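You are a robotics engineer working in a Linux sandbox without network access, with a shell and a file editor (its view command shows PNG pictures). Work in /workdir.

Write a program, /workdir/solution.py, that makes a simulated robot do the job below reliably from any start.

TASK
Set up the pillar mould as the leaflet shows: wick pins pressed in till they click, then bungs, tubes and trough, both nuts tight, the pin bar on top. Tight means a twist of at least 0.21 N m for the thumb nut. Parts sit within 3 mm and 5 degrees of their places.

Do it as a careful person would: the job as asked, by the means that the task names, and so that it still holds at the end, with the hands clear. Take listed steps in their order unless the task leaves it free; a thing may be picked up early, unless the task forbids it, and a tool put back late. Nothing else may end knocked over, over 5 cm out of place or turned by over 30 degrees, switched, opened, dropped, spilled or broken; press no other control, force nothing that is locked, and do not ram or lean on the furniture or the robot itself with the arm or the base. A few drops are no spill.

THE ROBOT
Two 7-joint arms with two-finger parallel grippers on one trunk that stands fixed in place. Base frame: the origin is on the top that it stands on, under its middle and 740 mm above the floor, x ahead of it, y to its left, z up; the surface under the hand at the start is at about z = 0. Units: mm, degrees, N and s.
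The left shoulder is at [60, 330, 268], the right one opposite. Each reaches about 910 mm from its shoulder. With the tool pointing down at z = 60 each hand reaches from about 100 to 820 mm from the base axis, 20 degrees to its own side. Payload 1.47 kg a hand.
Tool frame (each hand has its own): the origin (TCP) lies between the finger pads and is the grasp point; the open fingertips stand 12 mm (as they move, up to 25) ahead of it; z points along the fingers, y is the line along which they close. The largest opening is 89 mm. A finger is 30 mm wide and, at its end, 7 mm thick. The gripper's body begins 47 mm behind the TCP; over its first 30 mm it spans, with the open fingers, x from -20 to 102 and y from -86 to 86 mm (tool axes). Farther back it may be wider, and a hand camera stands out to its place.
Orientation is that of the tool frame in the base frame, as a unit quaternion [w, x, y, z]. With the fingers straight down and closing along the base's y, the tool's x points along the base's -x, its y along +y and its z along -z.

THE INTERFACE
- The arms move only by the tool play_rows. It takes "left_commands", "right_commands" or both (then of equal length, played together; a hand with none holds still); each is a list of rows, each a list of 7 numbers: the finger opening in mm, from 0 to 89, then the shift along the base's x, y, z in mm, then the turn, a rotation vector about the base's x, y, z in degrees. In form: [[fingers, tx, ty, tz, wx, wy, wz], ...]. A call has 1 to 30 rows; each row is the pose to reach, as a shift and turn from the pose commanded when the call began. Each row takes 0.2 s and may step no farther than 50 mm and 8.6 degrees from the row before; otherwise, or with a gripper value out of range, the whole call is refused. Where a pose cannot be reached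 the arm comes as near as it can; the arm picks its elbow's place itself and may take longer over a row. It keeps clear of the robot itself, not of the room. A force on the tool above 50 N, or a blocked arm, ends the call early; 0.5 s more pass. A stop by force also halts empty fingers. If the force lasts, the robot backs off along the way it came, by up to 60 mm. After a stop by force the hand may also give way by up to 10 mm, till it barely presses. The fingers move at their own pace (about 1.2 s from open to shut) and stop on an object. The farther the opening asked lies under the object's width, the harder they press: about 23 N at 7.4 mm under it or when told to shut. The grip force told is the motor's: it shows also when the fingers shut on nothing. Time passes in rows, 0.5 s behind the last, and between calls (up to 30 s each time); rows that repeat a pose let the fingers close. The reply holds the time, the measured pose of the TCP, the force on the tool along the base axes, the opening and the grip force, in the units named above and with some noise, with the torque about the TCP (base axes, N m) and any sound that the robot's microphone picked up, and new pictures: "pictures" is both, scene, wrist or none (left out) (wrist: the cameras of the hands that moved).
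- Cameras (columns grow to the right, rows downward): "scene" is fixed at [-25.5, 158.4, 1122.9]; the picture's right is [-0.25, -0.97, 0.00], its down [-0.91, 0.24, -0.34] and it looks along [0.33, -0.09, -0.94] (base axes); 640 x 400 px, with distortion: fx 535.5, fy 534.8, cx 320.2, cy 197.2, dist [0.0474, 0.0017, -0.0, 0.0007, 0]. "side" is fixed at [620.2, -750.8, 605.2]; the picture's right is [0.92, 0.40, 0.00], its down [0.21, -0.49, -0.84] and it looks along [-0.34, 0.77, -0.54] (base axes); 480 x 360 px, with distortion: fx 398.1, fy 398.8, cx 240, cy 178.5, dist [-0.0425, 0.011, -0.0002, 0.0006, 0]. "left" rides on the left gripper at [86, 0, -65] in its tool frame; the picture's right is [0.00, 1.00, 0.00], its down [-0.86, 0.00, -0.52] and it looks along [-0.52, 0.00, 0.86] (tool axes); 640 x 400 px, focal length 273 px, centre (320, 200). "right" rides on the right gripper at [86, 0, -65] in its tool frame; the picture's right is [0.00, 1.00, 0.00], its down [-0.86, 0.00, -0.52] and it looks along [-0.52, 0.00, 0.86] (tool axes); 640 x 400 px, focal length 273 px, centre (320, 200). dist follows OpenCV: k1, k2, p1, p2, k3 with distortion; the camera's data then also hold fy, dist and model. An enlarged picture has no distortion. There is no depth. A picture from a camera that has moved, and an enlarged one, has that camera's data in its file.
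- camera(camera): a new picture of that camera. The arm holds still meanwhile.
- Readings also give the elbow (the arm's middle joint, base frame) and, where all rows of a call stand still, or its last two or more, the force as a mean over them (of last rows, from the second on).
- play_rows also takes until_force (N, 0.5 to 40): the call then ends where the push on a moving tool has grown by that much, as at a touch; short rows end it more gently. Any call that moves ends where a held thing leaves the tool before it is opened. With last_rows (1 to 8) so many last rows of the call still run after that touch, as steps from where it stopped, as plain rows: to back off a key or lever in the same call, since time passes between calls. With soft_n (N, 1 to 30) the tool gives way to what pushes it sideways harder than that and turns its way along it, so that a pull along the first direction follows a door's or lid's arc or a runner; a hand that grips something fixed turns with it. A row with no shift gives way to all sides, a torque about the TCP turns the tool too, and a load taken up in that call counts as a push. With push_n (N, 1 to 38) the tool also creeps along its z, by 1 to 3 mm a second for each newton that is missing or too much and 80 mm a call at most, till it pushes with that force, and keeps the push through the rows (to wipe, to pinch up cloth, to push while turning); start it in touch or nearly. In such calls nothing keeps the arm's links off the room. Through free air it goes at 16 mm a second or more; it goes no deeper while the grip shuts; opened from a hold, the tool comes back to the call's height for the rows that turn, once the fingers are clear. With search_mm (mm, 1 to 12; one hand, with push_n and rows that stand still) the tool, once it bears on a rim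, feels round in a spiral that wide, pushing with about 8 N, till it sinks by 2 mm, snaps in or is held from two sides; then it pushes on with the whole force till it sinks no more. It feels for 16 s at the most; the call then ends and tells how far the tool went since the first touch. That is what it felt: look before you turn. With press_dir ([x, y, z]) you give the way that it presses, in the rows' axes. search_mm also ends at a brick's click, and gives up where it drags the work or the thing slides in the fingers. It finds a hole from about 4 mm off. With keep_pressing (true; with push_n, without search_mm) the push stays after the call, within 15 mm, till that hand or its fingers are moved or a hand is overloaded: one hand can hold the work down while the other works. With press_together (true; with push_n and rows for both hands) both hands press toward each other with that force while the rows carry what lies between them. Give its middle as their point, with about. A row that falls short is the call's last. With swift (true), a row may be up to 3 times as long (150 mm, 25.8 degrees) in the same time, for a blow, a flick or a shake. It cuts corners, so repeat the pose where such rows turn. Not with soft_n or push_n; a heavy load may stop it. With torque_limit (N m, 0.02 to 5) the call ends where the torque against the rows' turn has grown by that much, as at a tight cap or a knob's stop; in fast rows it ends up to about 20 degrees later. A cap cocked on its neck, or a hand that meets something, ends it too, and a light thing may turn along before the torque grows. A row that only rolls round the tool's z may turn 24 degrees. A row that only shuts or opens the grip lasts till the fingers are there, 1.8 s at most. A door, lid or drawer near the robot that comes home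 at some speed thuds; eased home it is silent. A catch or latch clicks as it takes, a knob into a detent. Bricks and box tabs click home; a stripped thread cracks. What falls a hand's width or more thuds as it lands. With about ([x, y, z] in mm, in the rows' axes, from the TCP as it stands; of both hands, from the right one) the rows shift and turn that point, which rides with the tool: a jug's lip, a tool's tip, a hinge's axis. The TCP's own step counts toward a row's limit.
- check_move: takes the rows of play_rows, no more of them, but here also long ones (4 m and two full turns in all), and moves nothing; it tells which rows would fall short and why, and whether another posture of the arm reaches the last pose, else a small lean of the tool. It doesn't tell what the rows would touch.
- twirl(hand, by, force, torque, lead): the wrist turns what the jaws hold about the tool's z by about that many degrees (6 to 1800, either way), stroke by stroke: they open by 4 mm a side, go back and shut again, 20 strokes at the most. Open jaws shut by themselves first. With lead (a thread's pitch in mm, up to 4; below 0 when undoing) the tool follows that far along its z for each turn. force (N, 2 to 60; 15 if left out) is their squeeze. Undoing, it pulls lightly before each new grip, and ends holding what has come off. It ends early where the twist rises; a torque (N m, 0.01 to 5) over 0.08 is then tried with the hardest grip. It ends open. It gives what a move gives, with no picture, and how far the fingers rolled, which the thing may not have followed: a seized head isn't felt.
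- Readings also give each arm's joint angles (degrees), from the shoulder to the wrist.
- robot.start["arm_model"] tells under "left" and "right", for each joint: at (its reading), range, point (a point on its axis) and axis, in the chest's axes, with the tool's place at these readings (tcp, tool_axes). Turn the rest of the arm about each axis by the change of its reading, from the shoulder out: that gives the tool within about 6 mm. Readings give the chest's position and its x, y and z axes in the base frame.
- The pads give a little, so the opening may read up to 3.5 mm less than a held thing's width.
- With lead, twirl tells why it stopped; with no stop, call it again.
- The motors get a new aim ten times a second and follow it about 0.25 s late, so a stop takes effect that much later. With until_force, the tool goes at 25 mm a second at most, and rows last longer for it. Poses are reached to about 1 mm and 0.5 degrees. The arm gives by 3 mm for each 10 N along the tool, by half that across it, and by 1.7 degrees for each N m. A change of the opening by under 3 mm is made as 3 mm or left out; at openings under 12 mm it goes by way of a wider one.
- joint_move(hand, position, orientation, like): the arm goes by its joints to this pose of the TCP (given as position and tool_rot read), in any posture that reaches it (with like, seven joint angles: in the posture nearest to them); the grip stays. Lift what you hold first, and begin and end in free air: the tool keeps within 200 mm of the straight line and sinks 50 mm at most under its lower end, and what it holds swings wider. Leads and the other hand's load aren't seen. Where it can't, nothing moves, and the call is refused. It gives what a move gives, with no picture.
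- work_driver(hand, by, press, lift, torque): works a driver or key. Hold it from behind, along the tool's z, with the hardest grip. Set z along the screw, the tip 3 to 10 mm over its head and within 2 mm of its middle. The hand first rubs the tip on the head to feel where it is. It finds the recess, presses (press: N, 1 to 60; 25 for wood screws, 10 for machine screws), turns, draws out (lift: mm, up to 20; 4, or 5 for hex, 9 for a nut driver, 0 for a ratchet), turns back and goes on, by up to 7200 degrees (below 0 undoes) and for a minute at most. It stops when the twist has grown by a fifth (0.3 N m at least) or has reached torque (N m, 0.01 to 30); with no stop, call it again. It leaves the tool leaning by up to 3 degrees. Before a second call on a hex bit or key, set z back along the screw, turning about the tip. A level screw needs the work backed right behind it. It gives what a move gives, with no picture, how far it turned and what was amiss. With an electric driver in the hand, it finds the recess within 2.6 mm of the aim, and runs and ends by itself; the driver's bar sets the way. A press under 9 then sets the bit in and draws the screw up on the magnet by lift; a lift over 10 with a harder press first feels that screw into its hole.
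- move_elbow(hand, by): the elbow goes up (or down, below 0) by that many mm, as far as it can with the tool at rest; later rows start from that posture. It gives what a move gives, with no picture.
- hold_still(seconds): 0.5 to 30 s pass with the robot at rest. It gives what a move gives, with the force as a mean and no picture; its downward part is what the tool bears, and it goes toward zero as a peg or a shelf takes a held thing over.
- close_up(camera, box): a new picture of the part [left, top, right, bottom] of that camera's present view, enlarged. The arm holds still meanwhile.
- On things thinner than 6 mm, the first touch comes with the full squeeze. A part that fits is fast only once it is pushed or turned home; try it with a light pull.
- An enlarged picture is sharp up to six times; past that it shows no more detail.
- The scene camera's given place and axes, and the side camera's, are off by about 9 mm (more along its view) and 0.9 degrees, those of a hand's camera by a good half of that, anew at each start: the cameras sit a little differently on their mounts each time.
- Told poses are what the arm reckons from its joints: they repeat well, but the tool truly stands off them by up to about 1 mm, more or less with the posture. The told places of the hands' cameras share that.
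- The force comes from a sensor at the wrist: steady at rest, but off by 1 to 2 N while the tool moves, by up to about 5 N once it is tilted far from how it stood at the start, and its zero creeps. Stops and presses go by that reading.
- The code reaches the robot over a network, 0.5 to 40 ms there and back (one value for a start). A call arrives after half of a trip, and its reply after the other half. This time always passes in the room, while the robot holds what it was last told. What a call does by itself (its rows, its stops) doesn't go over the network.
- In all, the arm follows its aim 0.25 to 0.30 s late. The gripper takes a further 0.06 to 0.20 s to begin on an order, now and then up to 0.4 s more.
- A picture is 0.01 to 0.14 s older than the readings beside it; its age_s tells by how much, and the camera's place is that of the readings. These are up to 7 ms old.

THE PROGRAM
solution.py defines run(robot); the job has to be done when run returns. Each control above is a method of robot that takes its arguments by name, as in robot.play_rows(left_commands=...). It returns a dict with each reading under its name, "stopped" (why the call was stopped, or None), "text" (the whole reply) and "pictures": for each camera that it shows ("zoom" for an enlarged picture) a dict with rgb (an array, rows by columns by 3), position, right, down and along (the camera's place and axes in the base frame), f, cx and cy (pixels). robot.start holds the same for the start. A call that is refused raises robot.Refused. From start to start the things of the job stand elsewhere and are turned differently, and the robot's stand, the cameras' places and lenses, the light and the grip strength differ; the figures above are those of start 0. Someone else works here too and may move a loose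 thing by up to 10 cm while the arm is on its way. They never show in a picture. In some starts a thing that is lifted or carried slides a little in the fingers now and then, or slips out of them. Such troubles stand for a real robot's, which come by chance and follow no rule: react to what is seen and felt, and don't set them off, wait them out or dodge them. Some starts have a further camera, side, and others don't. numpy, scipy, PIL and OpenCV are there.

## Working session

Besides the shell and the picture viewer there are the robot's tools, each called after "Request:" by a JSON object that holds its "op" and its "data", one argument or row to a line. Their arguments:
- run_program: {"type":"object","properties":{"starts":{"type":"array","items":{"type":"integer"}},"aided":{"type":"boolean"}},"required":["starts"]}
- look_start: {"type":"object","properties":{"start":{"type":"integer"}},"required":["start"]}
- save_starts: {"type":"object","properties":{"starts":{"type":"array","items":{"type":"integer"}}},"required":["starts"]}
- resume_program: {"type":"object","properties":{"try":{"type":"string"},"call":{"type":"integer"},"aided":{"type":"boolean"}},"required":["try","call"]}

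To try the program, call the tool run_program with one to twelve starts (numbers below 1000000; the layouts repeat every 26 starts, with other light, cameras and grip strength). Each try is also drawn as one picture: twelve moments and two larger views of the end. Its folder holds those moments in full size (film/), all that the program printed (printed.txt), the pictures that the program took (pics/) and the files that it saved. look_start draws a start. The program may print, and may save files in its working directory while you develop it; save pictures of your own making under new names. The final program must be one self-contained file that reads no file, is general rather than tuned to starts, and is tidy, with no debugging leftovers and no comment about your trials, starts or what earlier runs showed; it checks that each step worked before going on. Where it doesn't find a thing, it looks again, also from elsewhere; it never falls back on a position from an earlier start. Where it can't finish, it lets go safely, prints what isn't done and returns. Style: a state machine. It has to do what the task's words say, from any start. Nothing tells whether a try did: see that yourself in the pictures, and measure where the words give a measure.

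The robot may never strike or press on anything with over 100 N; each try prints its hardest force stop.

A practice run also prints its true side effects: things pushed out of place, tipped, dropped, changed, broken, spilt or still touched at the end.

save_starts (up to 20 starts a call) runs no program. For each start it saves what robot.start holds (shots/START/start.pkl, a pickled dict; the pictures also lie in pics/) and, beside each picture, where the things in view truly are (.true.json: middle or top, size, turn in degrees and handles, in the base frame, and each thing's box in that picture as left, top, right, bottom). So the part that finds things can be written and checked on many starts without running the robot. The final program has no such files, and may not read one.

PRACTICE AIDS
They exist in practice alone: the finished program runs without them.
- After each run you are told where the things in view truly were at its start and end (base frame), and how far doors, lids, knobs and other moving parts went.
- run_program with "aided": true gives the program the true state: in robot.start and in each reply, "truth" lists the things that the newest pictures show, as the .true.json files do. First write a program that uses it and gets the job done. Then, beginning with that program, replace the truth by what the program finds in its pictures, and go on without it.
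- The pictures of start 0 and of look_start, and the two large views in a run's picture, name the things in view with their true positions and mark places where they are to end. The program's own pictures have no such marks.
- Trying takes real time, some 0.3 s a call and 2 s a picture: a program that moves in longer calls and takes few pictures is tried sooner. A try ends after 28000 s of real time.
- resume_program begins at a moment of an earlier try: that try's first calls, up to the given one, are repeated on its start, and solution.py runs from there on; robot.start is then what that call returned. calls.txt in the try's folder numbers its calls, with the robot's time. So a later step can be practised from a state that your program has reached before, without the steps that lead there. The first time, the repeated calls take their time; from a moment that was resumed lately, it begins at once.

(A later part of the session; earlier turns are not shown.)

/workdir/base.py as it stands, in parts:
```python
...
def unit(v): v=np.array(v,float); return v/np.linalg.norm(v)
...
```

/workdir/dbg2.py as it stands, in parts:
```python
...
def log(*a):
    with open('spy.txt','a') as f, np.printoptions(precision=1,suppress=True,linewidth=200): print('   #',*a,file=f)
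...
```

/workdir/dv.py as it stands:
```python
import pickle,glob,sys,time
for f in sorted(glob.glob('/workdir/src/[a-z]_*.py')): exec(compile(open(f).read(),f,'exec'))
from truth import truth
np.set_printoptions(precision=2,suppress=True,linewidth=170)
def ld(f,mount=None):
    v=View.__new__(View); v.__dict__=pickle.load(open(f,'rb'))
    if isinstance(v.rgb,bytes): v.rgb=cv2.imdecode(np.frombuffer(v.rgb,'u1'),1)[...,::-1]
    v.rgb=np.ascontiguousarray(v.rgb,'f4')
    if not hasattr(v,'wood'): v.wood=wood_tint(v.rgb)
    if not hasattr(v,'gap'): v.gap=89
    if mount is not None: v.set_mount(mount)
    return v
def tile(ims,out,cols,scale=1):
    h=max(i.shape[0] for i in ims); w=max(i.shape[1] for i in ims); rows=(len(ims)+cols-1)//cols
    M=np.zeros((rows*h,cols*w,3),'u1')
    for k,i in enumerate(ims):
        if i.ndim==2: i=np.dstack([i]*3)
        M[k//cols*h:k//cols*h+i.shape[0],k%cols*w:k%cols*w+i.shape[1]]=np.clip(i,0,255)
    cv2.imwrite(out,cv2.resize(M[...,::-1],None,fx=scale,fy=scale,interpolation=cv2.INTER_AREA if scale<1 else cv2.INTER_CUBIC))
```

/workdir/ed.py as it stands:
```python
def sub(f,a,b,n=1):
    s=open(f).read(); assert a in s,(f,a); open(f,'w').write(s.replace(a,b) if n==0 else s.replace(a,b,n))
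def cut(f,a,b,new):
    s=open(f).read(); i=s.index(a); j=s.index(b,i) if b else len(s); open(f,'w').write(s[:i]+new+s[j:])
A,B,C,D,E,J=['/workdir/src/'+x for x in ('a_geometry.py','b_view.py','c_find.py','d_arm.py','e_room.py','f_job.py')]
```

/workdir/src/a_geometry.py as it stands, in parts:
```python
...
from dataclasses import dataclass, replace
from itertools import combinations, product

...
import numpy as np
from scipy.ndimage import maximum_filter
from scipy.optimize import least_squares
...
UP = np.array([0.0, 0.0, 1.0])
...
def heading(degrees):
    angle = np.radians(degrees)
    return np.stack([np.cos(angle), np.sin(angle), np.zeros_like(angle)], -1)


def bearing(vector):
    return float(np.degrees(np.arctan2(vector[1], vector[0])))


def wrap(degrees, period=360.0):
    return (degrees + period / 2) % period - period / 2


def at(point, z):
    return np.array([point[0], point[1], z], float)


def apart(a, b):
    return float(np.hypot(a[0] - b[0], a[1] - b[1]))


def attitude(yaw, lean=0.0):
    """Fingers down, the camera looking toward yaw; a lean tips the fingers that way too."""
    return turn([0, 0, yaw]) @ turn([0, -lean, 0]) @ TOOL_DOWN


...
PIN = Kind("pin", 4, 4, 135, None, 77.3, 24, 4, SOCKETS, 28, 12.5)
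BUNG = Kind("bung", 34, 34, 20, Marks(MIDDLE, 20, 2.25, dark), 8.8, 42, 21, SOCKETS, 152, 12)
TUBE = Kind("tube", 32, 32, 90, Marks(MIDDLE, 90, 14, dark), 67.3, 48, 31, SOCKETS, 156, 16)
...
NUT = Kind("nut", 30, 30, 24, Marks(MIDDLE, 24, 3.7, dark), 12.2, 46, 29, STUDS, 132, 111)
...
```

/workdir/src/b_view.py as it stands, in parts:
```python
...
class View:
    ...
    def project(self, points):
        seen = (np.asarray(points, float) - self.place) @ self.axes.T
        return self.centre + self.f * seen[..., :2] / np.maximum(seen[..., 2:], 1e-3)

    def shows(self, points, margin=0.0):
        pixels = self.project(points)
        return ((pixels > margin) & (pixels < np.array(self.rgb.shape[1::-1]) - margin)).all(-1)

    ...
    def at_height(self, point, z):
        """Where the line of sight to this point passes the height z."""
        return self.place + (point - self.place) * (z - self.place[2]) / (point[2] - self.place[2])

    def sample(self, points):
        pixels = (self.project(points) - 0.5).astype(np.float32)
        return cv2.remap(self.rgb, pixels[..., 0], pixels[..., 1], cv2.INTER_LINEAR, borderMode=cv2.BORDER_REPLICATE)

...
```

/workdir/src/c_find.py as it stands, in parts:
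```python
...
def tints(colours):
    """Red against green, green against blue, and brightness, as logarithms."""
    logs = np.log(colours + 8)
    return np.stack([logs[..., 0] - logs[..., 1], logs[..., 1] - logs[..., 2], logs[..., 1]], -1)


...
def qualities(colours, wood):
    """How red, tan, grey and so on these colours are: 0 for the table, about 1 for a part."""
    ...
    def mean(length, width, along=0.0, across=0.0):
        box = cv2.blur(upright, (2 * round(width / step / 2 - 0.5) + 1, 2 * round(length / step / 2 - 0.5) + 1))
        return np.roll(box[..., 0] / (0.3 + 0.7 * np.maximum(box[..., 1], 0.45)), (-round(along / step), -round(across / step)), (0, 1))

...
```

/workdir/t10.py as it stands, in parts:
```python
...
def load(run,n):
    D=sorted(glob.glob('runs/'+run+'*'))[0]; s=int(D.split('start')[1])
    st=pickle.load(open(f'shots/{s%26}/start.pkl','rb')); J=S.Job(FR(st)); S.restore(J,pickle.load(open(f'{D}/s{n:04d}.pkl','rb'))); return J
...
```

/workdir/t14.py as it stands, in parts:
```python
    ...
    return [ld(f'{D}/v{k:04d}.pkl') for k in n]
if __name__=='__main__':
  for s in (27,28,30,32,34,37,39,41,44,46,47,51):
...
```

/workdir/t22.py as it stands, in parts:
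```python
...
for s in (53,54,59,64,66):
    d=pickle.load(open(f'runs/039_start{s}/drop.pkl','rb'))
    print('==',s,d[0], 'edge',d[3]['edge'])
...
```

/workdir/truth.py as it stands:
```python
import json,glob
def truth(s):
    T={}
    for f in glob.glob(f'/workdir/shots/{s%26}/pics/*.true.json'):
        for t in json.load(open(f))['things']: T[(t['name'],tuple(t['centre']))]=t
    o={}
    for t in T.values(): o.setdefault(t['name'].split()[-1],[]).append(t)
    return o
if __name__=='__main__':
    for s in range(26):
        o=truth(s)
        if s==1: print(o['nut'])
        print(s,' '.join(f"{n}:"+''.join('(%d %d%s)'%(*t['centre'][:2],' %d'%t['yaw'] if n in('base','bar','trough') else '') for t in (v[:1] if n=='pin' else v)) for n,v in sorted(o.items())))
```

View /workdir/m.png

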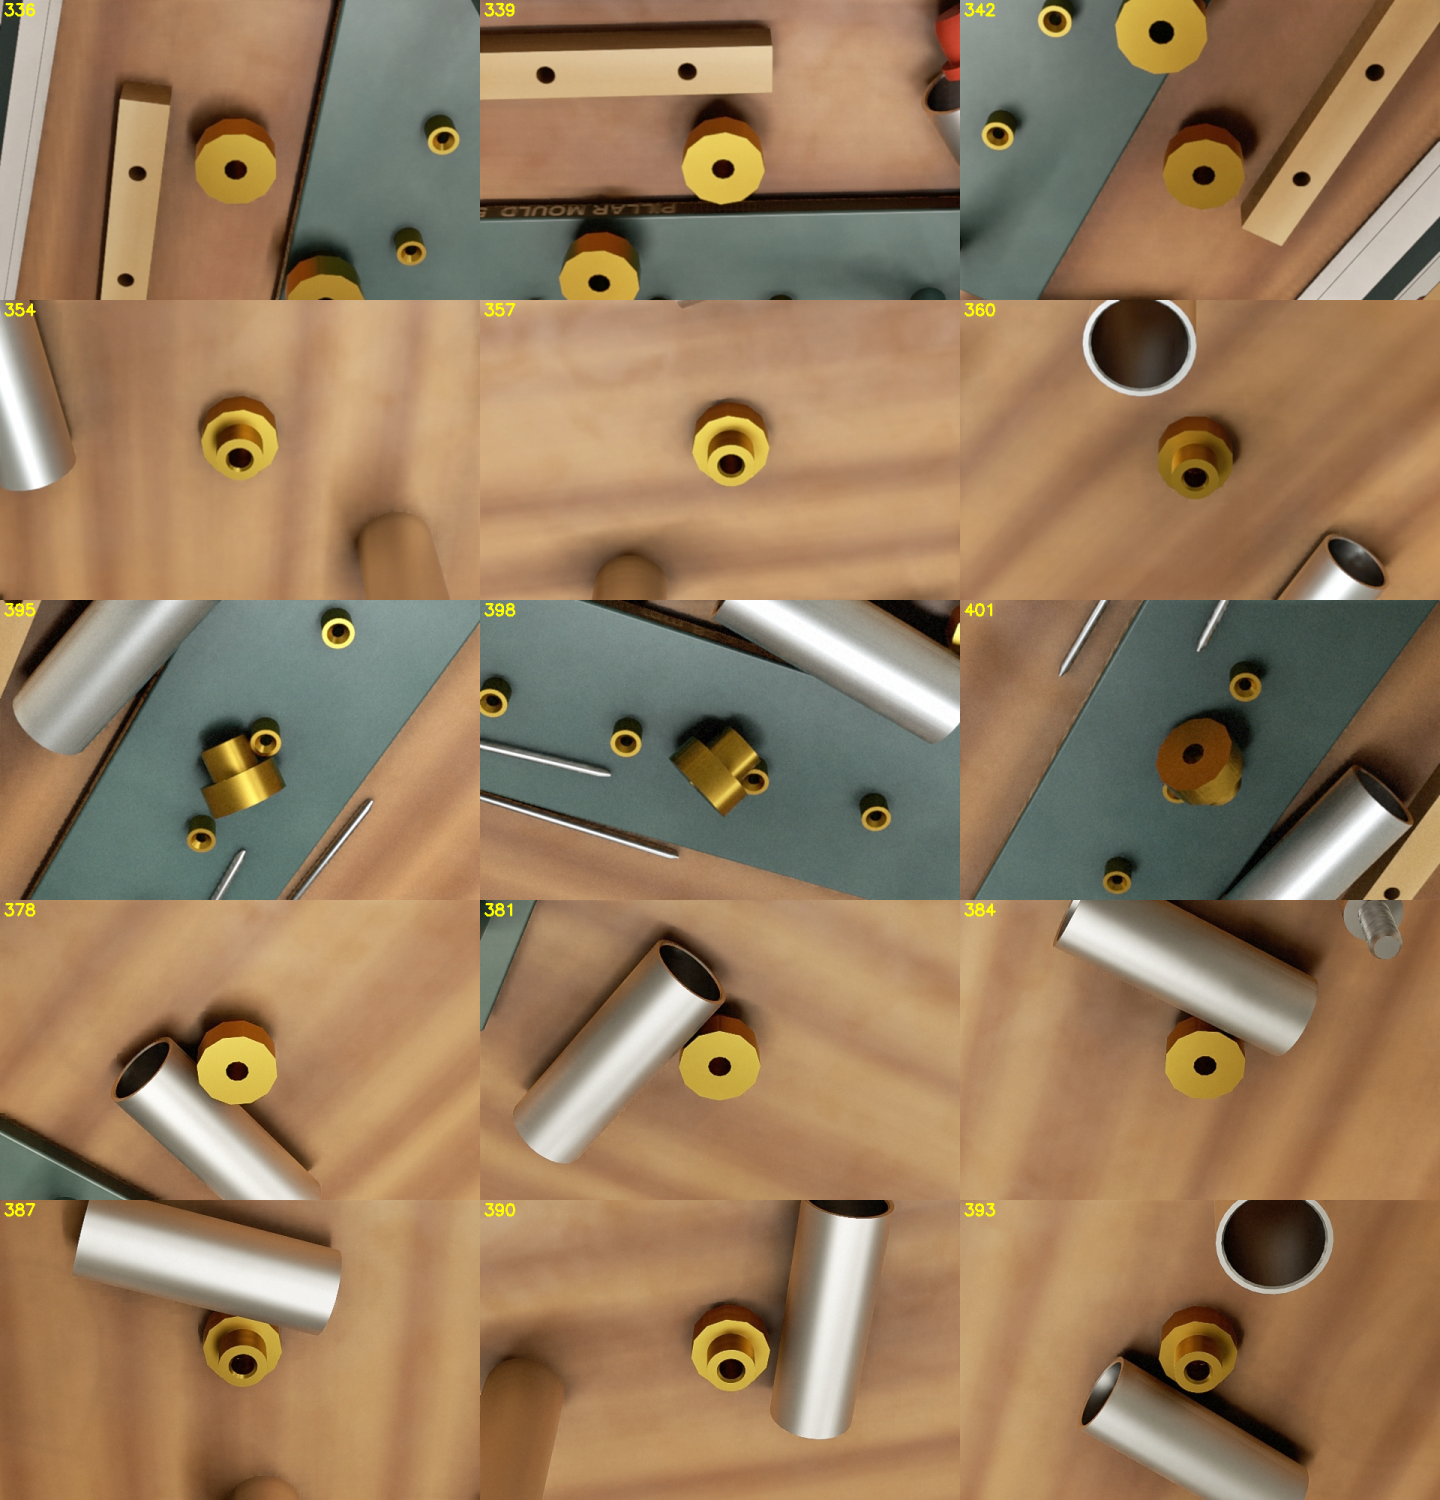

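```bash
cd /workdir && cat > t23.py <<'F'
from dv import *
ims=[]
for r,n in ((53,336),(53,339),(54,360),(59,395),(59,398),(59,401),(66,381),(66,393),(64,325),(64,337),(54,364),(59,404)):
    v=ld(f'runs/039_start{r}/v{n:04d}.pkl'); c=cv2.GaussianBlur(v.rgb,(0,0),0.8)[100:300,200:440]; t=tints(c); q=qualities(c,v.wood)
    g=np.clip((t[...,1]-v.wood[1]-0.15)/0.35,0,1)
    ims+=[255*(c/255)**.8,np.clip(q['brass'],0,1)*255,g*255]
tile(ims,'m.png',6,1)
F
python3 t23.py
```

```text
(no output)
```

View /workdir/m.png

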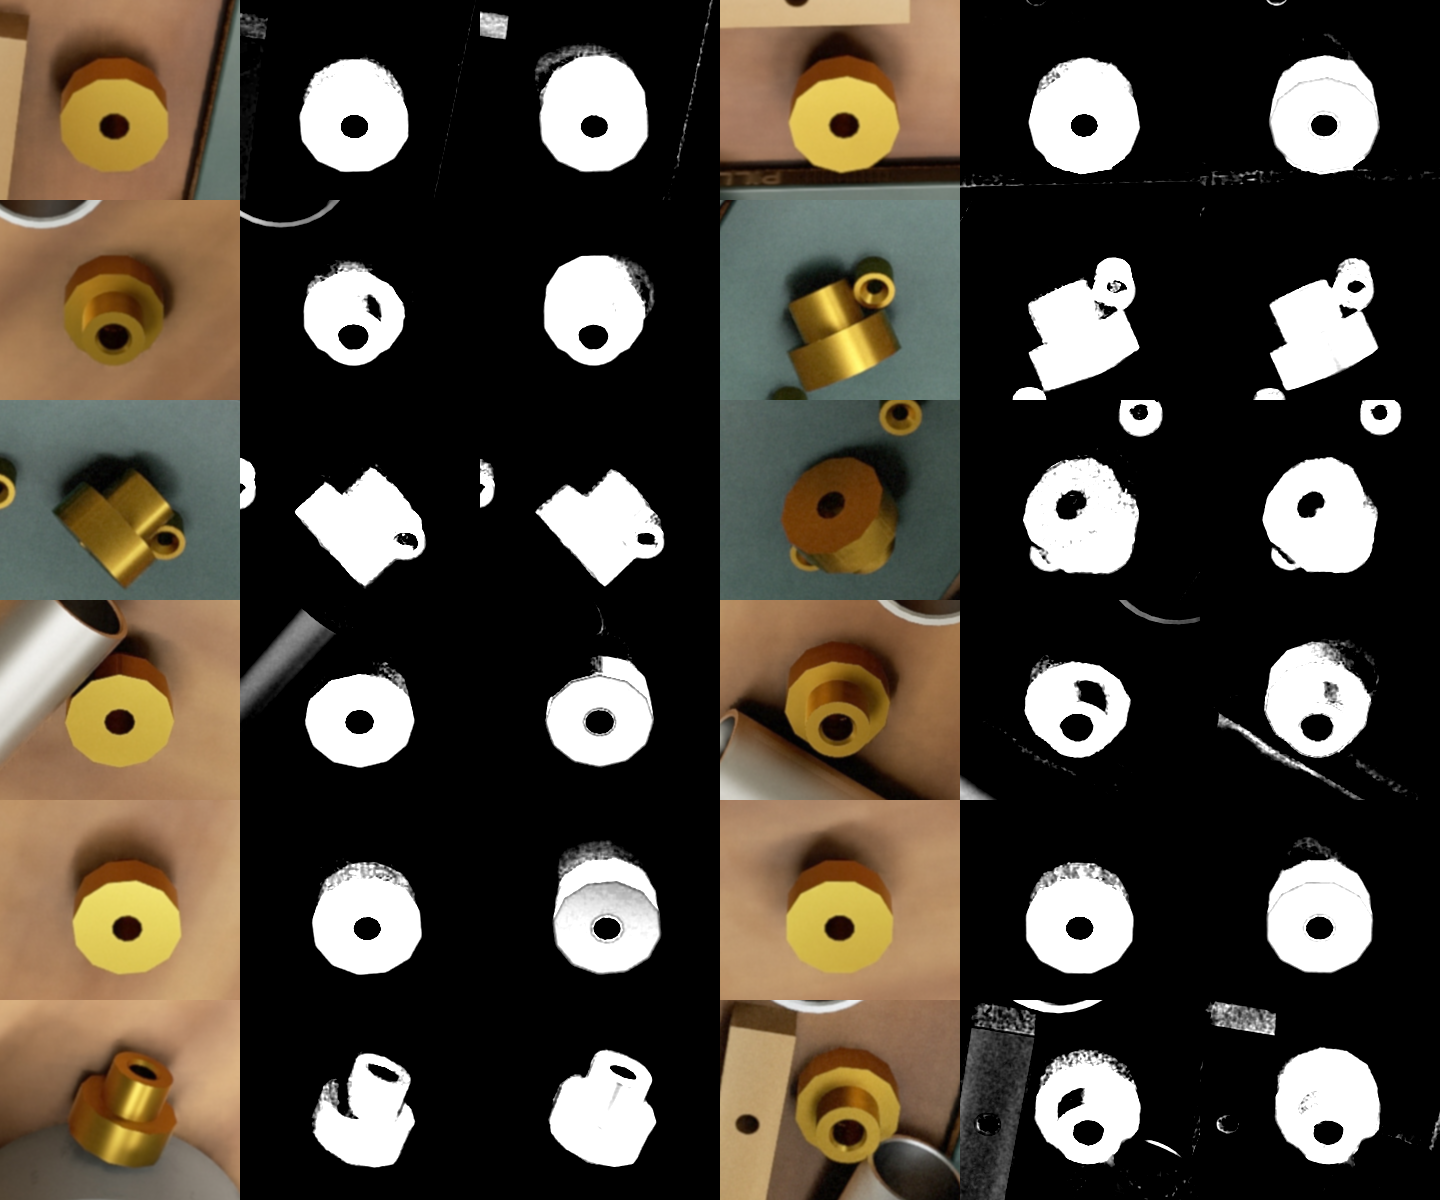

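```bash
cd /workdir && python3 - <<'F'
from ed import *
sub(A,'''def attitude(''','''def unit(vectors):
    return vectors / (np.linalg.norm(vectors, axis=-1, keepdims=True) + 1e-9)


def attitude(''')
sub(B,'''    def sample(self, points):
        pixels = (self.project(points) - 0.5).astype(np.float32)
        return cv2.remap(self.rgb, pixels''','''    def sample(self, points, layer=None):
        pixels = (self.project(points) - 0.5).astype(np.float32)
        return cv2.remap(self.rgb if layer is None else layer, pixels''')
F
cat > src/c_pose.py <<'F'

# ---------------------------------------------------------------- things that have fallen

RIMS = {BUNG: ((-10, 17), (-6, 17), (10, 10.5)), NUT: ((-12, 8.2), (0, 14.8), (12, 14.8))}


def climb(score, middles, axes, length, reach):
    """Improves poses by random steps that shrink from reach mm; gives the best one and its score."""
    chance = np.random.default_rng(0)
    for size in np.geomspace(reach, 0.25, 22):
        steps = chance.normal(0, size, (2, len(axes), max(24, 500 // len(axes)), 3))
        steps[:, :, 0] = 0
        middles, axes = middles[:, None] + 0.6 * steps[0], unit(axes[:, None] + steps[1] * 2 / length)
        values = score(middles.reshape(-1, 3), axes.reshape(-1, 3), size).reshape(steps.shape[1:3])
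        kept = np.argsort(-values.max(1))[:max(len(values) * 3 // 4, 1)]
        middles, axes = (part[kept, values[kept].argmax(1)] for part in (middles, axes))
    return middles[0], axes[0], float(values.max())


def colour_mask(view, kind):
    """From 0 to 1: where the picture has the colour of a bung or a nut."""
    colours = cv2.GaussianBlur(view.rgb, (0, 0), 0.8)
    quality = qualities(colours, view.wood)
    mask = 2 * quality["red"] - 0.3 if kind is BUNG else np.maximum(quality["brass"], (tints(colours)[..., 1] - view.wood[1] - 0.2) / 0.3)
    return np.clip(mask, 0, 1).astype(np.float32)


def outline_score(kind, views, masks, middles, axes, blur):
    """How well the outline of a bung or nut in these poses follows the edge of its colour."""
    heights, radii = np.array(RIMS[kind]).T
    total = 0.0
    for view, mask in zip(views, masks):
        sight = unit(middles[0] - view.place)
        across = unit(np.cross(sight, view.axes[1]))
        ways = heading(np.arange(0, 360, 12.0))[:, :2] @ np.array([across, np.cross(sight, across)])
        along = axes @ ways.T
        sideways = ways - along[..., None] * axes[:, None]
        rim = (along[..., None] * heights + np.linalg.norm(sideways, axis=-1)[..., None] * radii).argmax(-1)
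        points = middles[:, None] + heights[rim, None] * axes[:, None] + radii[rim, None] * unit(sideways)
        for step in (0.5 + 0.4 * blur, 1.5 + blur):
            total += (view.sample(points - step * ways, mask) - 0.6 * view.sample(points + step * ways, mask)).mean(1)
    return total / (2 * len(views))


def find_lumps(kind, views, centre, half):
    """Bungs or nuts round centre, however they lie, as (middle, axis, score)."""
    masks = [colour_mask(view, kind) for view in views]
    side, heights = np.arange(-half, half + 1, 3.0), np.arange(4, 150, 3.0)
    grid = at(centre, 0) + np.stack(np.meshgrid(side, side, heights, indexing="ij"), -1)
    hull = np.min([view.sample(grid.reshape(-1, len(heights), 3), mask) for view, mask in zip(views, masks)], 0)
    bulk = gaussian_filter(hull.reshape(grid.shape[:3]), 2.2)
    peaks = (bulk == maximum_filter(bulk, 7)) & (bulk > 0.4)
    axes = unit(np.array([way for way in product((-1, -0.4, 0, 0.4, 1), repeat=3) if max(np.abs(way)) == 1]))
    return [climb(partial(outline_score, kind, views, masks), np.tile(peak, (len(axes), 1)), axes, 40, 4.0)
            for peak in grid[peaks][np.argsort(-bulk[peaks])][:6]]


def streak(middle, left, right, wood):
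    """From 0 to 1: whether these tints are bare metal that stands out from what is on both sides."""
    weights = np.array([5.0, 5.0, 1.6])
    contrast = np.minimum(*(np.linalg.norm((middle - side) * weights, axis=-1) for side in (left, right)))
    metal = (0.8 - (middle[..., 0] + middle[..., 1]) / (wood[0] + wood[1])) / 0.4
    return np.clip(metal, 0, 1) * np.tanh(contrast)


def streak_score(kind, views, middles, axes, blur):
    """How well a pin or tube in these poses follows a streak of bare metal from end to end."""
    stations = np.r_[np.linspace(-0.47, 0.47, 20), np.array([-0.62, -0.56, -0.53, 0.53, 0.56, 0.62])] * kind.length
    weights = np.r_[np.full(20, 1 / 20), np.full(6, -0.05)]
    line = middles[:, None] + stations[:, None] * axes[:, None] + kind.width / 5 * UP
    scores = []
    for view in views:
        across = unit(np.cross(axes, middles - view.place))[:, None]
        left, right = (tints(view.sample(line + way * (0.6 * kind.width + 1.2) * across)) for way in (-1, 1))
        scores.append(np.mean([streak(tints(view.sample(line + share * kind.width * across)), left, right, view.wood)
                               for share in (-0.22, 0, 0.22)], 0) @ weights)
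    return np.mean(scores, 0)


def streaks_in(view, kind, centre, half):
    """Where this picture, laid flat, shows streaks as long as a pin or tube: their ends, the likeliest first."""
    step, found = kind.width / 5, []
    flank, count = round((0.6 * kind.width + 1.2) / step), round(kind.length / 4)
    along, across = np.arange(-half, half, 4.0), np.arange(-half, half, step)
    for yaw in np.arange(0, 180, 1.5 if kind is PIN else 6):
        places = at(centre, 12) + along[:, None, None] * heading(yaw) + across[None, :, None] * heading(yaw + 90)
        tint = tints(cv2.blur(view.sample(places), (1, 3)))
        layer = (streak(tint, np.roll(tint, flank, 1), np.roll(tint, -flank, 1), view.wood) * view.shows(places)).astype(np.float32)
        score = 2 * cv2.blur(layer, (2, count)) - 1.5 * cv2.blur(layer, (2, count * 3 // 2))
        peaks = (score == maximum_filter(score, (count, 9))) & (score > 0.15)
        found += [(value, place, yaw) for value, place in zip(score[peaks], places[peaks])]
    kept = []
    for _, place, yaw in sorted(found, key=lambda one: -one[0]):
        if all(abs(wrap(yaw - way, 180)) > 12 or apart(place, other) > 0.4 * kind.length for other, way in kept):
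            kept.append((place, yaw))
    return [place + np.outer([-0.5, 0.5], kind.length * heading(yaw)) for place, yaw in kept[:5]]


def find_rods(kind, views, centre, half):
    """Pins or tubes that lie round centre, as (middle, axis, score)."""
    score, found = partial(streak_score, kind, views), []
    heights = np.array(list(product(np.r_[0:30:2.0, 30:70:4.0] + kind.width / 2, repeat=2)))
    for view in views:
        for ends in streaks_in(view, kind, centre, half + kind.length / 2):
            first, second = (view.at_height(end, z[:, None]) for end, z in zip(ends, heights.T))
            middles, axes = (first + second) / 2, unit(second - first)
            best = np.argsort(-score(middles, axes, 0))[:6]
            found.append(climb(score, middles[best], axes[best], kind.length, 2 + kind.width / 6))
    return found
F
mv src/c_pose.py src/c_gpose.py 2>/dev/null; mv src/c_gpose.py src/c_pose.py
python3 - <<'F'
from ed import *
sub(A,'from itertools','from functools import partial\nfrom itertools')
sub(A,'import maximum_filter','import gaussian_filter, maximum_filter')
F
cat > t24.py <<'F'
from dv import *
K={'mould tube':TUBE,'bung':BUNG,'wick pin':PIN}
def sets():
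    for s in (53,54,59,64,66):
        d=pickle.load(open(f'runs/039_start{s}/drop.pkl','rb'))
        for what,place,ns in d[2]:
            if len(ns)<3: continue
            kind=K[what['name']] if isinstance(what,dict) else PIN if what=='pin' else NUT
            yield s,kind,what,np.array(place,float),ns
def views(s,ns): return [ld(f'runs/039_start{s}/v{n:04d}.pkl') for n in ns]
def draw(v,kind,found):
    im=np.ascontiguousarray(255*(v.rgb/255)**0.8,'u1')
    for m,a,sc in found:
        u=unit(np.cross(a,[0.3,0.1,1])); w=np.cross(a,u)
        for z,r in RIMS.get(kind,((-kind.height/2,kind.width/2),(kind.height/2,kind.width/2))):
            P=v.project(m+z*a+r*heading(np.arange(0,361,15.))[:,:2]@np.array([u,w])); cv2.polylines(im,[(P*8).astype('i4')],False,(0,255,255),1,cv2.LINE_AA,3)
        p=v.project(m); cv2.putText(im,'%.2f'%sc,(int(p[0]),int(p[1])),0,0.5,(0,0,255),1)
    return im
if __name__=='__main__':
    want=sys.argv[1]; ims=[]
    for s,kind,what,place,ns in sets():
        if kind.name!=want: continue
        V=views(s,ns); t=time.time()
        if kind in RIMS: F=find_lumps(kind,V,place,45 if what!='nut' else 130)
        else: F=find_rods(kind,V,place,60 if what!='pin' else 110)
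        F.sort(key=lambda f:-f[2]); G=[]
        for f in F:
            if all(np.linalg.norm(f[0]-g[0])>20 or kind is PIN and abs(f[1]@g[1])<.98 for g in G): G.append(f)
        print(s,ns[0],(what['centre'],what['tilt']) if isinstance(what,dict) else what,'%.1fs'%(time.time()-t))
        for m,a,sc in G[:4]: print('      ',m.round(1),'tilt %.0f yaw %.0f  %.2f'%(np.degrees(np.arccos(a[2])),bearing(a),sc))
        ims.append(draw(V[0],kind,G[:4]))
    tile(ims,'m.png',4,0.6)
F
sed -i 's/K={.mould tube/PIN.__dict__; K={'"'"'mould tube/' t24.py; python3 t24.py bung; python3 t24.py nut
```

```text
53 292 ([463.0, -290.0, 14.0], 107) 0.6s
       [ 464.2 -288.    10.9] tilt 90 yaw 19  0.72
53 316 ([367.0, 147.0, 14.0], 107) 0.5s
       [341.1 145.8  11. ] tilt 2 yaw 167  0.81
54 316 ([370.0, 560.0, 14.0], 107) 1.0s
       [394.9 582.9   5.5] tilt 81 yaw 30  0.83
       [369.7 560.3  14. ] tilt 107 yaw 7  0.80
59 317 ([338.0, 531.0, 12.0], 81) 0.4s
       [339.2 531.5  11.9] tilt 79 yaw -131  0.92
59 340 ([397.0, 150.0, 10.0], 180) 0.8s
       [401.8 111.4   6.1] tilt 59 yaw -91  0.87
       [397.1 154.2  13. ] tilt 121 yaw 81  0.78
66 318 ([517.0, 733.0, 12.0], 158) 0.4s
       [517.8 732.2  12.9] tilt 154 yaw 6  0.88
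66 327 ([390.0, 107.0, 14.0], 107) 0.4s
       [390.3 105.9  13.5] tilt 112 yaw -28  0.88
53 142 nut 0.6s
       [ 412.3 -202.8   13.7] tilt 14 yaw 123  0.79
53 206 nut 0.9s
       [ 368.3 -155.7   25.2] tilt 4 yaw -27  0.80
       [ 410.5 -201.3   24.3] tilt 166 yaw -29  0.73
53 336 nutc 1.3s
       [ 411.3 -202.    12.3] tilt 2 yaw -19  0.91
       [ 368.1 -155.3   24.5] tilt 6 yaw -44  0.74
       [ 375.9 -163.5   92.4] tilt 90 yaw 10  0.42
53 345 nutc 1.5s
       [ 368.9 -155.8   24.4] tilt 6 yaw -160  0.90
       [ 411.4 -202.    24. ] tilt 178 yaw -91  0.78
54 163 nut 0.1s
54 227 nut 0.5s
       [ 404.8 -125.     2.5] tilt 12 yaw -99  0.75
54 354 nutc 0.4s
       [ 404.7 -126.4   12.5] tilt 179 yaw 30  0.94
54 364 nutc 0.4s
       [ 38.8 -51.7  13.7] tilt 92 yaw 115  0.83
59 165 nut 0.5s
       [339.5 -94.5  23.2] tilt 70 yaw 146  0.75
59 225 nut 0.1s
59 395 nutc 0.4s
       [339.  -92.6  24.8] tilt 67 yaw 148  0.78
59 404 nutc 0.4s
       [ 411.2 -169.2    4.7] tilt 28 yaw 13  0.69
64 325 nutc 0.4s
       [ 289.2 -297.    13.3] tilt 1 yaw 94  0.94
64 334 nutc 0.4s
       [ 424.2 -297.1   13.2] tilt 2 yaw -86  0.95
66 161 nut 0.5s
       [ 290.2 -226.5   11.5] tilt 9 yaw 61  0.73
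66 227 nut 0.8s
       [ 319.5 -194.6   12. ] tilt 3 yaw 161  0.83
       [ 444.2 -271.8    4.1] tilt 23 yaw 45  0.69
66 378 nutc 0.6s
       [ 319.3 -194.7   11.2] tilt 2 yaw 90  0.81
66 387 nutc 0.6s
       [ 445.6 -269.9    0.6] tilt 11 yaw -94  0.70
```

```bash
cd /workdir && python3 - <<'F'
from ed import *
P='/workdir/src/c_pose.py'
cut(P,'RIMS =','def streak(','''RIMS = {BUNG: ((-10, 17), (-6, 17), (10, 10.5)), NUT: ((-12, 8.2), (0, 14.8), (12, 14.8))}
BORES = {BUNG: (5.5, 2.25), NUT: (3.7, 3.7)}


def climb(score, middles, axes, length, reach):
    """Improves poses by random steps that shrink from reach mm; gives the best one and its score."""
    chance = np.random.default_rng(0)
    for size in np.geomspace(reach, 0.25, 30):
        steps = chance.normal(0, size, (2, len(axes), max(24, 400 // len(axes)), 3))
        steps[:, :, 0] = 0
        middles, axes = middles[:, None] + 0.6 * steps[0], unit(axes[:, None] + steps[1] * 2 / length)
        values = score(middles.reshape(-1, 3), axes.reshape(-1, 3), size).reshape(steps.shape[1:3])
        kept = np.argsort(-values.max(1))[:max(len(values) * 7 // 8, 1)]
        middles, axes = (part[kept, values[kept].argmax(1)] for part in (middles, axes))
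    return middles[0], axes[0], float(values.max())


def lump_layers(view, kind):
    """Where the picture has the colour of a bung or a nut (0 to 1), and the logarithm of its red."""
    colours = cv2.GaussianBlur(view.rgb, (0, 0), 0.8)
    quality = qualities(colours, view.wood)
    mask = 2 * quality["red"] - 0.3 if kind is BUNG else np.maximum(quality["brass"], (tints(colours)[..., 1] - view.wood[1] - 0.2) / 0.3)
    return np.clip(mask, 0, 1).astype(np.float32), np.log(colours[..., 0] + 8)


def lump_score(kind, views, layers, middles, axes, blur):
    """How well the outline and the bore of a bung or nut in these poses fit the pictures."""
    heights, radii = np.array(RIMS[kind]).T
    total = 0.0
    for view, (mask, light) in zip(views, layers):
        sight = unit(middles[0] - view.place)
        across = unit(np.cross(sight, view.axes[1]))
        ways = heading(np.arange(0, 360, 15.0))[:, :2] @ np.array([across, np.cross(sight, across)])
        along, facing = axes @ ways.T, -axes @ sight
        spokes = ways - along[..., None] * axes[:, None]
        rim = (along[..., None] * heights + np.linalg.norm(spokes, axis=-1)[..., None] * radii).argmax(-1)
        spokes = unit(spokes)
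        points = middles[:, None] + heights[rim, None] * axes[:, None] + radii[rim, None] * spokes
        for step in (0.5 + 0.4 * blur, 1.5 + blur):
            total += (view.sample(points - step * ways, mask) - 0.5 * view.sample(points + step * ways, mask)).mean(1) / 2
        end = (middles + np.sign(facing)[:, None] * axes * kind.height / 2)[:, None]
        bore = np.take(BORES[kind], (facing > 0).astype(int))[:, None, None]
        inside, outside = (view.sample(end + radius * spokes[:, ::2], light) for radius in (0.6 * bore, bore + 1.2 + 0.6 * blur))
        total += 0.4 * np.minimum(2 * np.abs(facing), 1) * (np.clip((outside - inside) / 0.6, -1, 1).mean(1) - 0.4)
    lowest = (middles[:, 2:] + axes[:, 2:] * heights - np.hypot(axes[:, :1], axes[:, 1:2]) * radii).min(1)
    return total / len(views) + 0.03 * np.minimum(lowest + 1.5, 0)


def find_lumps(kind, views, centre, half):
    """Bungs or nuts round centre, however they lie, as (middle, axis, score)."""
    layers = [lump_layers(view, kind) for view in views]
    side, heights = np.arange(-half, half + 1, 3.0), np.arange(4, 150, 3.0)
    grid = at(centre, 0) + np.stack(np.meshgrid(side, side, heights, indexing="ij"), -1)
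    hull = np.min([view.sample(grid.reshape(-1, len(heights), 3), mask) for view, (mask, _) in zip(views, layers)], 0)
    bulk = gaussian_filter(hull.reshape(grid.shape[:3]), 2.2)
    axes = unit(np.array([way for way in product((-1, 0, 1), repeat=3) if any(way)] + 3 * [UP, -UP]))
    found = []
    while bulk.max() > 0.45 and len(found) < 8:
        peak = grid.reshape(-1, 3)[bulk.argmax()]
        found.append(climb(partial(lump_score, kind, views, layers), np.tile(peak, (len(axes), 1)), axes, 40, 4.0))
        bulk[(np.linalg.norm(grid - peak, axis=-1) < 12) | (np.linalg.norm(grid - found[-1][0], axis=-1) < 18)] = 0
    return found


''')
F
python3 t24.py bung; python3 t24.py nut
```

```text
53 292 ([463.0, -290.0, 14.0], 107) 0.7s
       [ 463.2 -289.7   14.4] tilt 106 yaw 28  0.76
53 316 ([367.0, 147.0, 14.0], 107) 1.3s
       [341.4 145.6  11.5] tilt 1 yaw -155  1.08
       [365.7 147.1  13.3] tilt 109 yaw 169  0.94
54 316 ([370.0, 560.0, 14.0], 107) 2.2s
       [391.2 581.   11. ] tilt 1 yaw 5  1.09
       [370.8 559.9  15. ] tilt 105 yaw 5  0.89
59 317 ([338.0, 531.0, 12.0], 81) 2.3s
       [339.2 531.5  12.3] tilt 80 yaw -132  0.95
59 340 ([397.0, 150.0, 10.0], 180) 3.1s
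       [402.2 115.3  10.3] tilt 2 yaw 40  1.12
       [396.6 149.9   9.3] tilt 179 yaw 103  1.02
66 318 ([517.0, 733.0, 12.0], 158) 3.3s
       [517.7 732.8  11.9] tilt 156 yaw 17  1.13
66 327 ([390.0, 107.0, 14.0], 107) 1.3s
       [390.4 105.7  13.8] tilt 111 yaw -29  1.03
53 142 nut 1.2s
       [ 412.1 -201.7   13. ] tilt 4 yaw 179  1.04
53 206 nut 2.1s
       [ 368.4 -155.8   24.8] tilt 1 yaw -24  1.05
       [ 412.3 -202.6   12.8] tilt 9 yaw 126  0.98
53 336 nutc 3.2s
       [ 411.8 -201.8   12.2] tilt 3 yaw -130  1.15
       [ 368.3 -155.3   24.6] tilt 6 yaw -45  1.00
       [ 378.4 -161.1   94.8] tilt 95 yaw -95  0.50
53 345 nutc 1.6s
       [ 368.4 -155.7   24.2] tilt 4 yaw -69  1.14
       [ 411.4 -202.7   12.3] tilt 6 yaw 96  1.04
54 163 nut 0.1s
54 227 nut 0.4s
       [ 404.1 -126.1   13.3] tilt 178 yaw 44  1.00
54 354 nutc 0.4s
       [ 404.8 -126.4   12.4] tilt 180 yaw 56  1.18
54 364 nutc 0.7s
       [ 38.7 -51.4  13.9] tilt 93 yaw 116  0.93
59 165 nut 0.9s
       [339.6 -94.4  23.3] tilt 70 yaw 146  0.90
59 225 nut 0.1s
59 395 nutc 0.8s
       [338.6 -93.   23.9] tilt 69 yaw 150  0.87
59 404 nutc 0.4s
       [ 413.9 -168.5   12.8] tilt 179 yaw 120  0.93
64 325 nutc 0.7s
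       [ 289.2 -296.9   13.2] tilt 1 yaw -138  1.19
64 334 nutc 0.7s
       [ 424.3 -297.1   13.3] tilt 2 yaw -125  1.19
66 161 nut 0.8s
       [ 290.4 -226.4   11.5] tilt 8 yaw 70  0.98
66 227 nut 1.1s
       [ 319.3 -194.6   12. ] tilt 2 yaw 94  1.08
       [ 445.3 -270.1   12. ] tilt 177 yaw -29  0.89
66 378 nutc 0.5s
       [ 319.3 -194.5   11.5] tilt 1 yaw 103  1.06
66 387 nutc 0.5s
       [ 445.3 -271.    11.3] tilt 180 yaw 117  0.96
```

View /workdir/m.png

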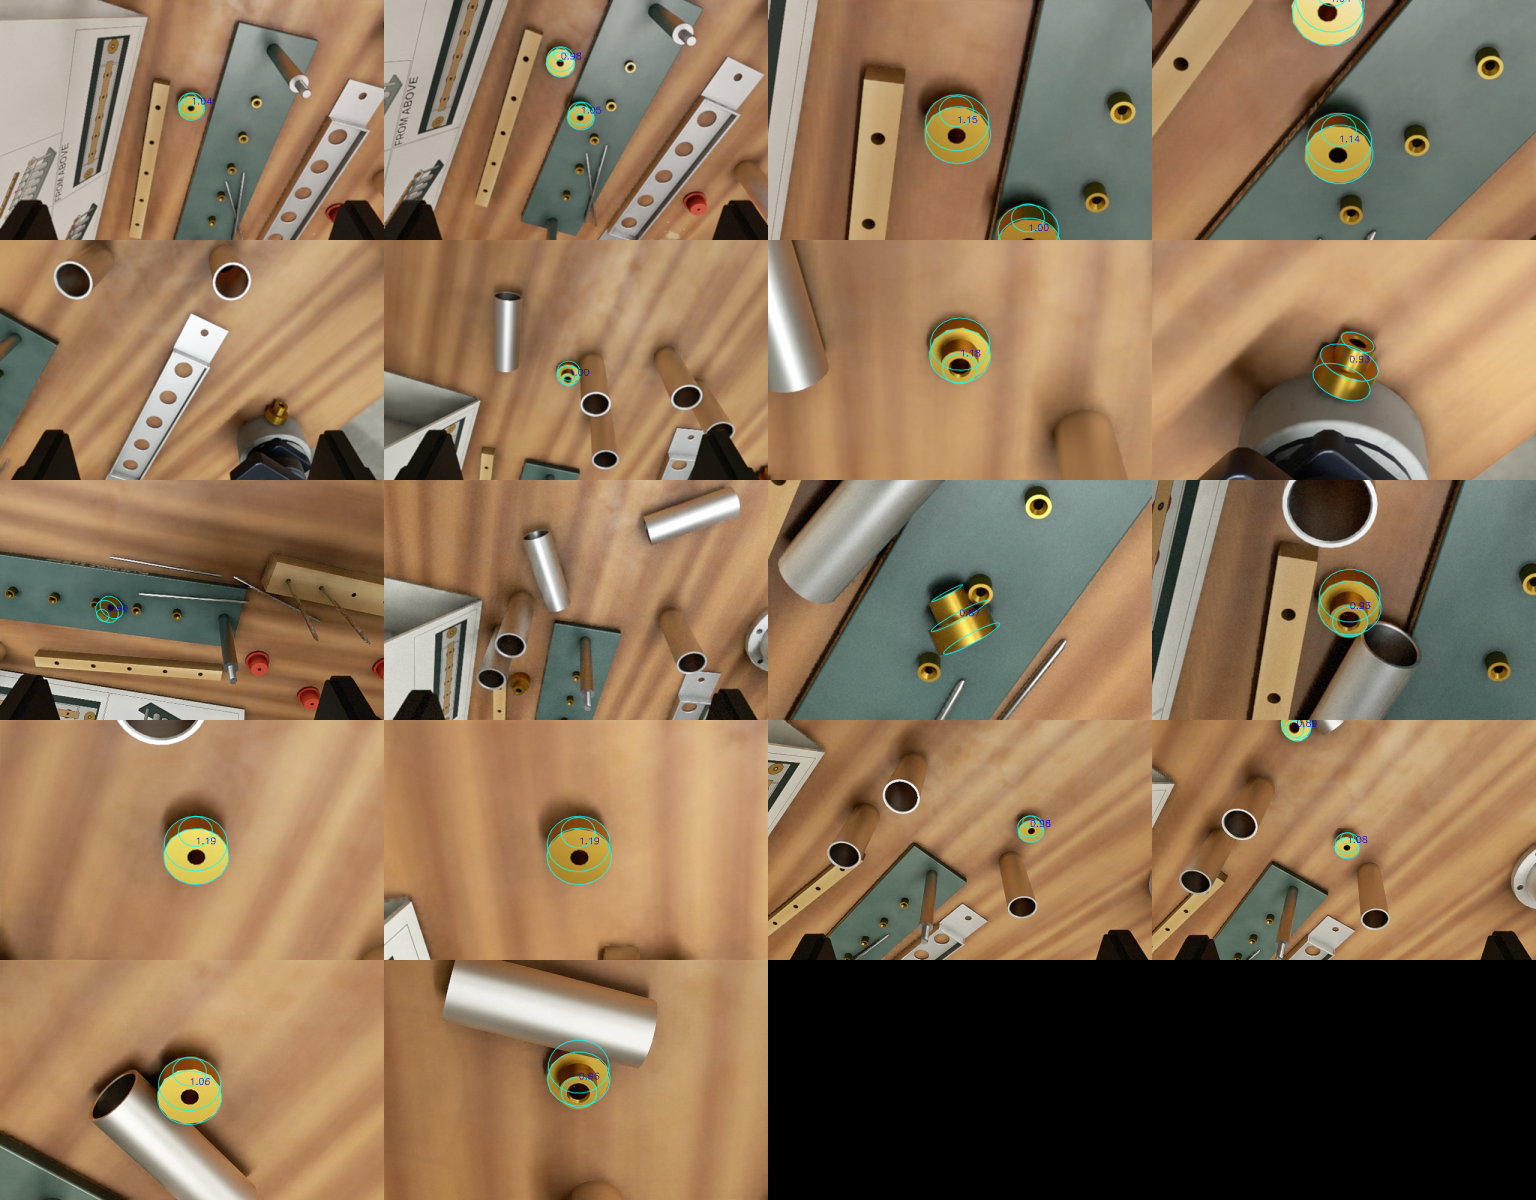

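```bash
cd /workdir && python3 t24.py tube; cp m.png q1.png; python3 t24.py pin
```

```text
53 283 ([406.0, -311.0, 16.0], 90) 8.0s
       [ 430.1 -293.9   15.6] tilt 89 yaw 11  0.82
       [ 376.  -332.    11.2] tilt 135 yaw 36  0.77
       [ 491.3 -251.4   13.4] tilt 114 yaw 101  0.69
       [ 383.  -291.2   71.6] tilt 128 yaw 92  0.66
53 302 ([284.0, -369.0, 16.0], 90) 7.0s
       [ 276.1 -401.3   15.3] tilt 127 yaw 85  0.79
       [ 289.  -338.3   17.1] tilt 63 yaw 99  0.78
       [ 377.8 -325.8   21.4] tilt 76 yaw -129  0.76
       [ 301.9 -294.6  -13.6] tilt 52 yaw 29  0.73
54 294 ([492.0, -160.0, 16.0], 90) 7.5s
       [ 485.8 -129.2   16.3] tilt 60 yaw 90  0.85
       [ 499.7 -193.7   15.3] tilt 79 yaw 85  0.83
54 305 ([192.0, 124.0, 16.0], 90) 7.0s
       [181.8  11.1  13.7] tilt 50 yaw 64  0.80
       [138.7  84.    0.7] tilt 75 yaw 65  0.79
       [119.4 183.    5.6] tilt 107 yaw 74  0.78
       [127.8 132.7   0.3] tilt 73 yaw 63  0.77
59 305 ([267.0, -453.0, 16.0], 90) 6.7s
       [ 239.2 -468.6   15.5] tilt 105 yaw 12  0.83
       [ 295.5 -434.3   15.7] tilt 53 yaw 41  0.81
59 329 ([399.0, -119.0, 20.0], 95) 7.9s
       [363.3 -88.5   5.9] tilt 110 yaw 104  0.83
       [404.4 -84.2  15.7] tilt 62 yaw 93  0.83
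       [ 392.4 -148.8   24.8] tilt 148 yaw 84  0.77
       [ 366.6 -100.6   33.6] tilt 146 yaw -67  0.69
59 351 ([402.0, -360.0, 16.0], 90) 8.0s
       [ 388.7 -327.4   17. ] tilt 84 yaw 138  0.84
       [ 417.5 -385.9   19.4] tilt 103 yaw 96  0.80
       [ 363.5 -270.9   -0.5] tilt 53 yaw 67  0.71
       [ 373.4 -268.9   22.9] tilt 27 yaw -3  0.63
64 276 ([277.0, -87.0, 30.0], 87) 7.6s
       [220.9 -42.8  22.7] tilt 30 yaw 40  0.84
       [208.9 -39.    1. ] tilt 107 yaw 129  0.79
       [277.4 -49.1  78.2] tilt 34 yaw 33  0.79
       [303.8 -61.   24.6] tilt 104 yaw 83  0.78
64 285 ([361.0, -180.0, 28.0], 91) 7.8s
       [ 381.  -206.9   26.4] tilt 130 yaw 125  0.81
       [ 343.9 -150.8   25.5] tilt 49 yaw 114  0.75
       [ 322.3 -181.1    7.9] tilt 140 yaw 154  0.74
       [ 296.6 -171.7   10.4] tilt 162 yaw 84  0.72
66 307 ([302.0, -159.0, 16.0], 90) 6.8s
       [ 270.  -153.3   13.1] tilt 62 yaw 179  0.84
       [ 333.2 -167.1   15.1] tilt 122 yaw 157  0.83
       [358.8 -94.6   9.3] tilt 129 yaw 105  0.72
       [ 306.6 -122.3   84.4] tilt 131 yaw 136  0.68
66 338 ([457.0, -309.0, 16.0], 90) 7.3s
       [ 488.1 -319.1   13.1] tilt 52 yaw -26  0.84
       [ 425.7 -301.5   14. ] tilt 61 yaw 179  0.83
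Still running in the background as job /tmp/bash_jobs.1000/40dc913d21b3 (pid 8168).
```

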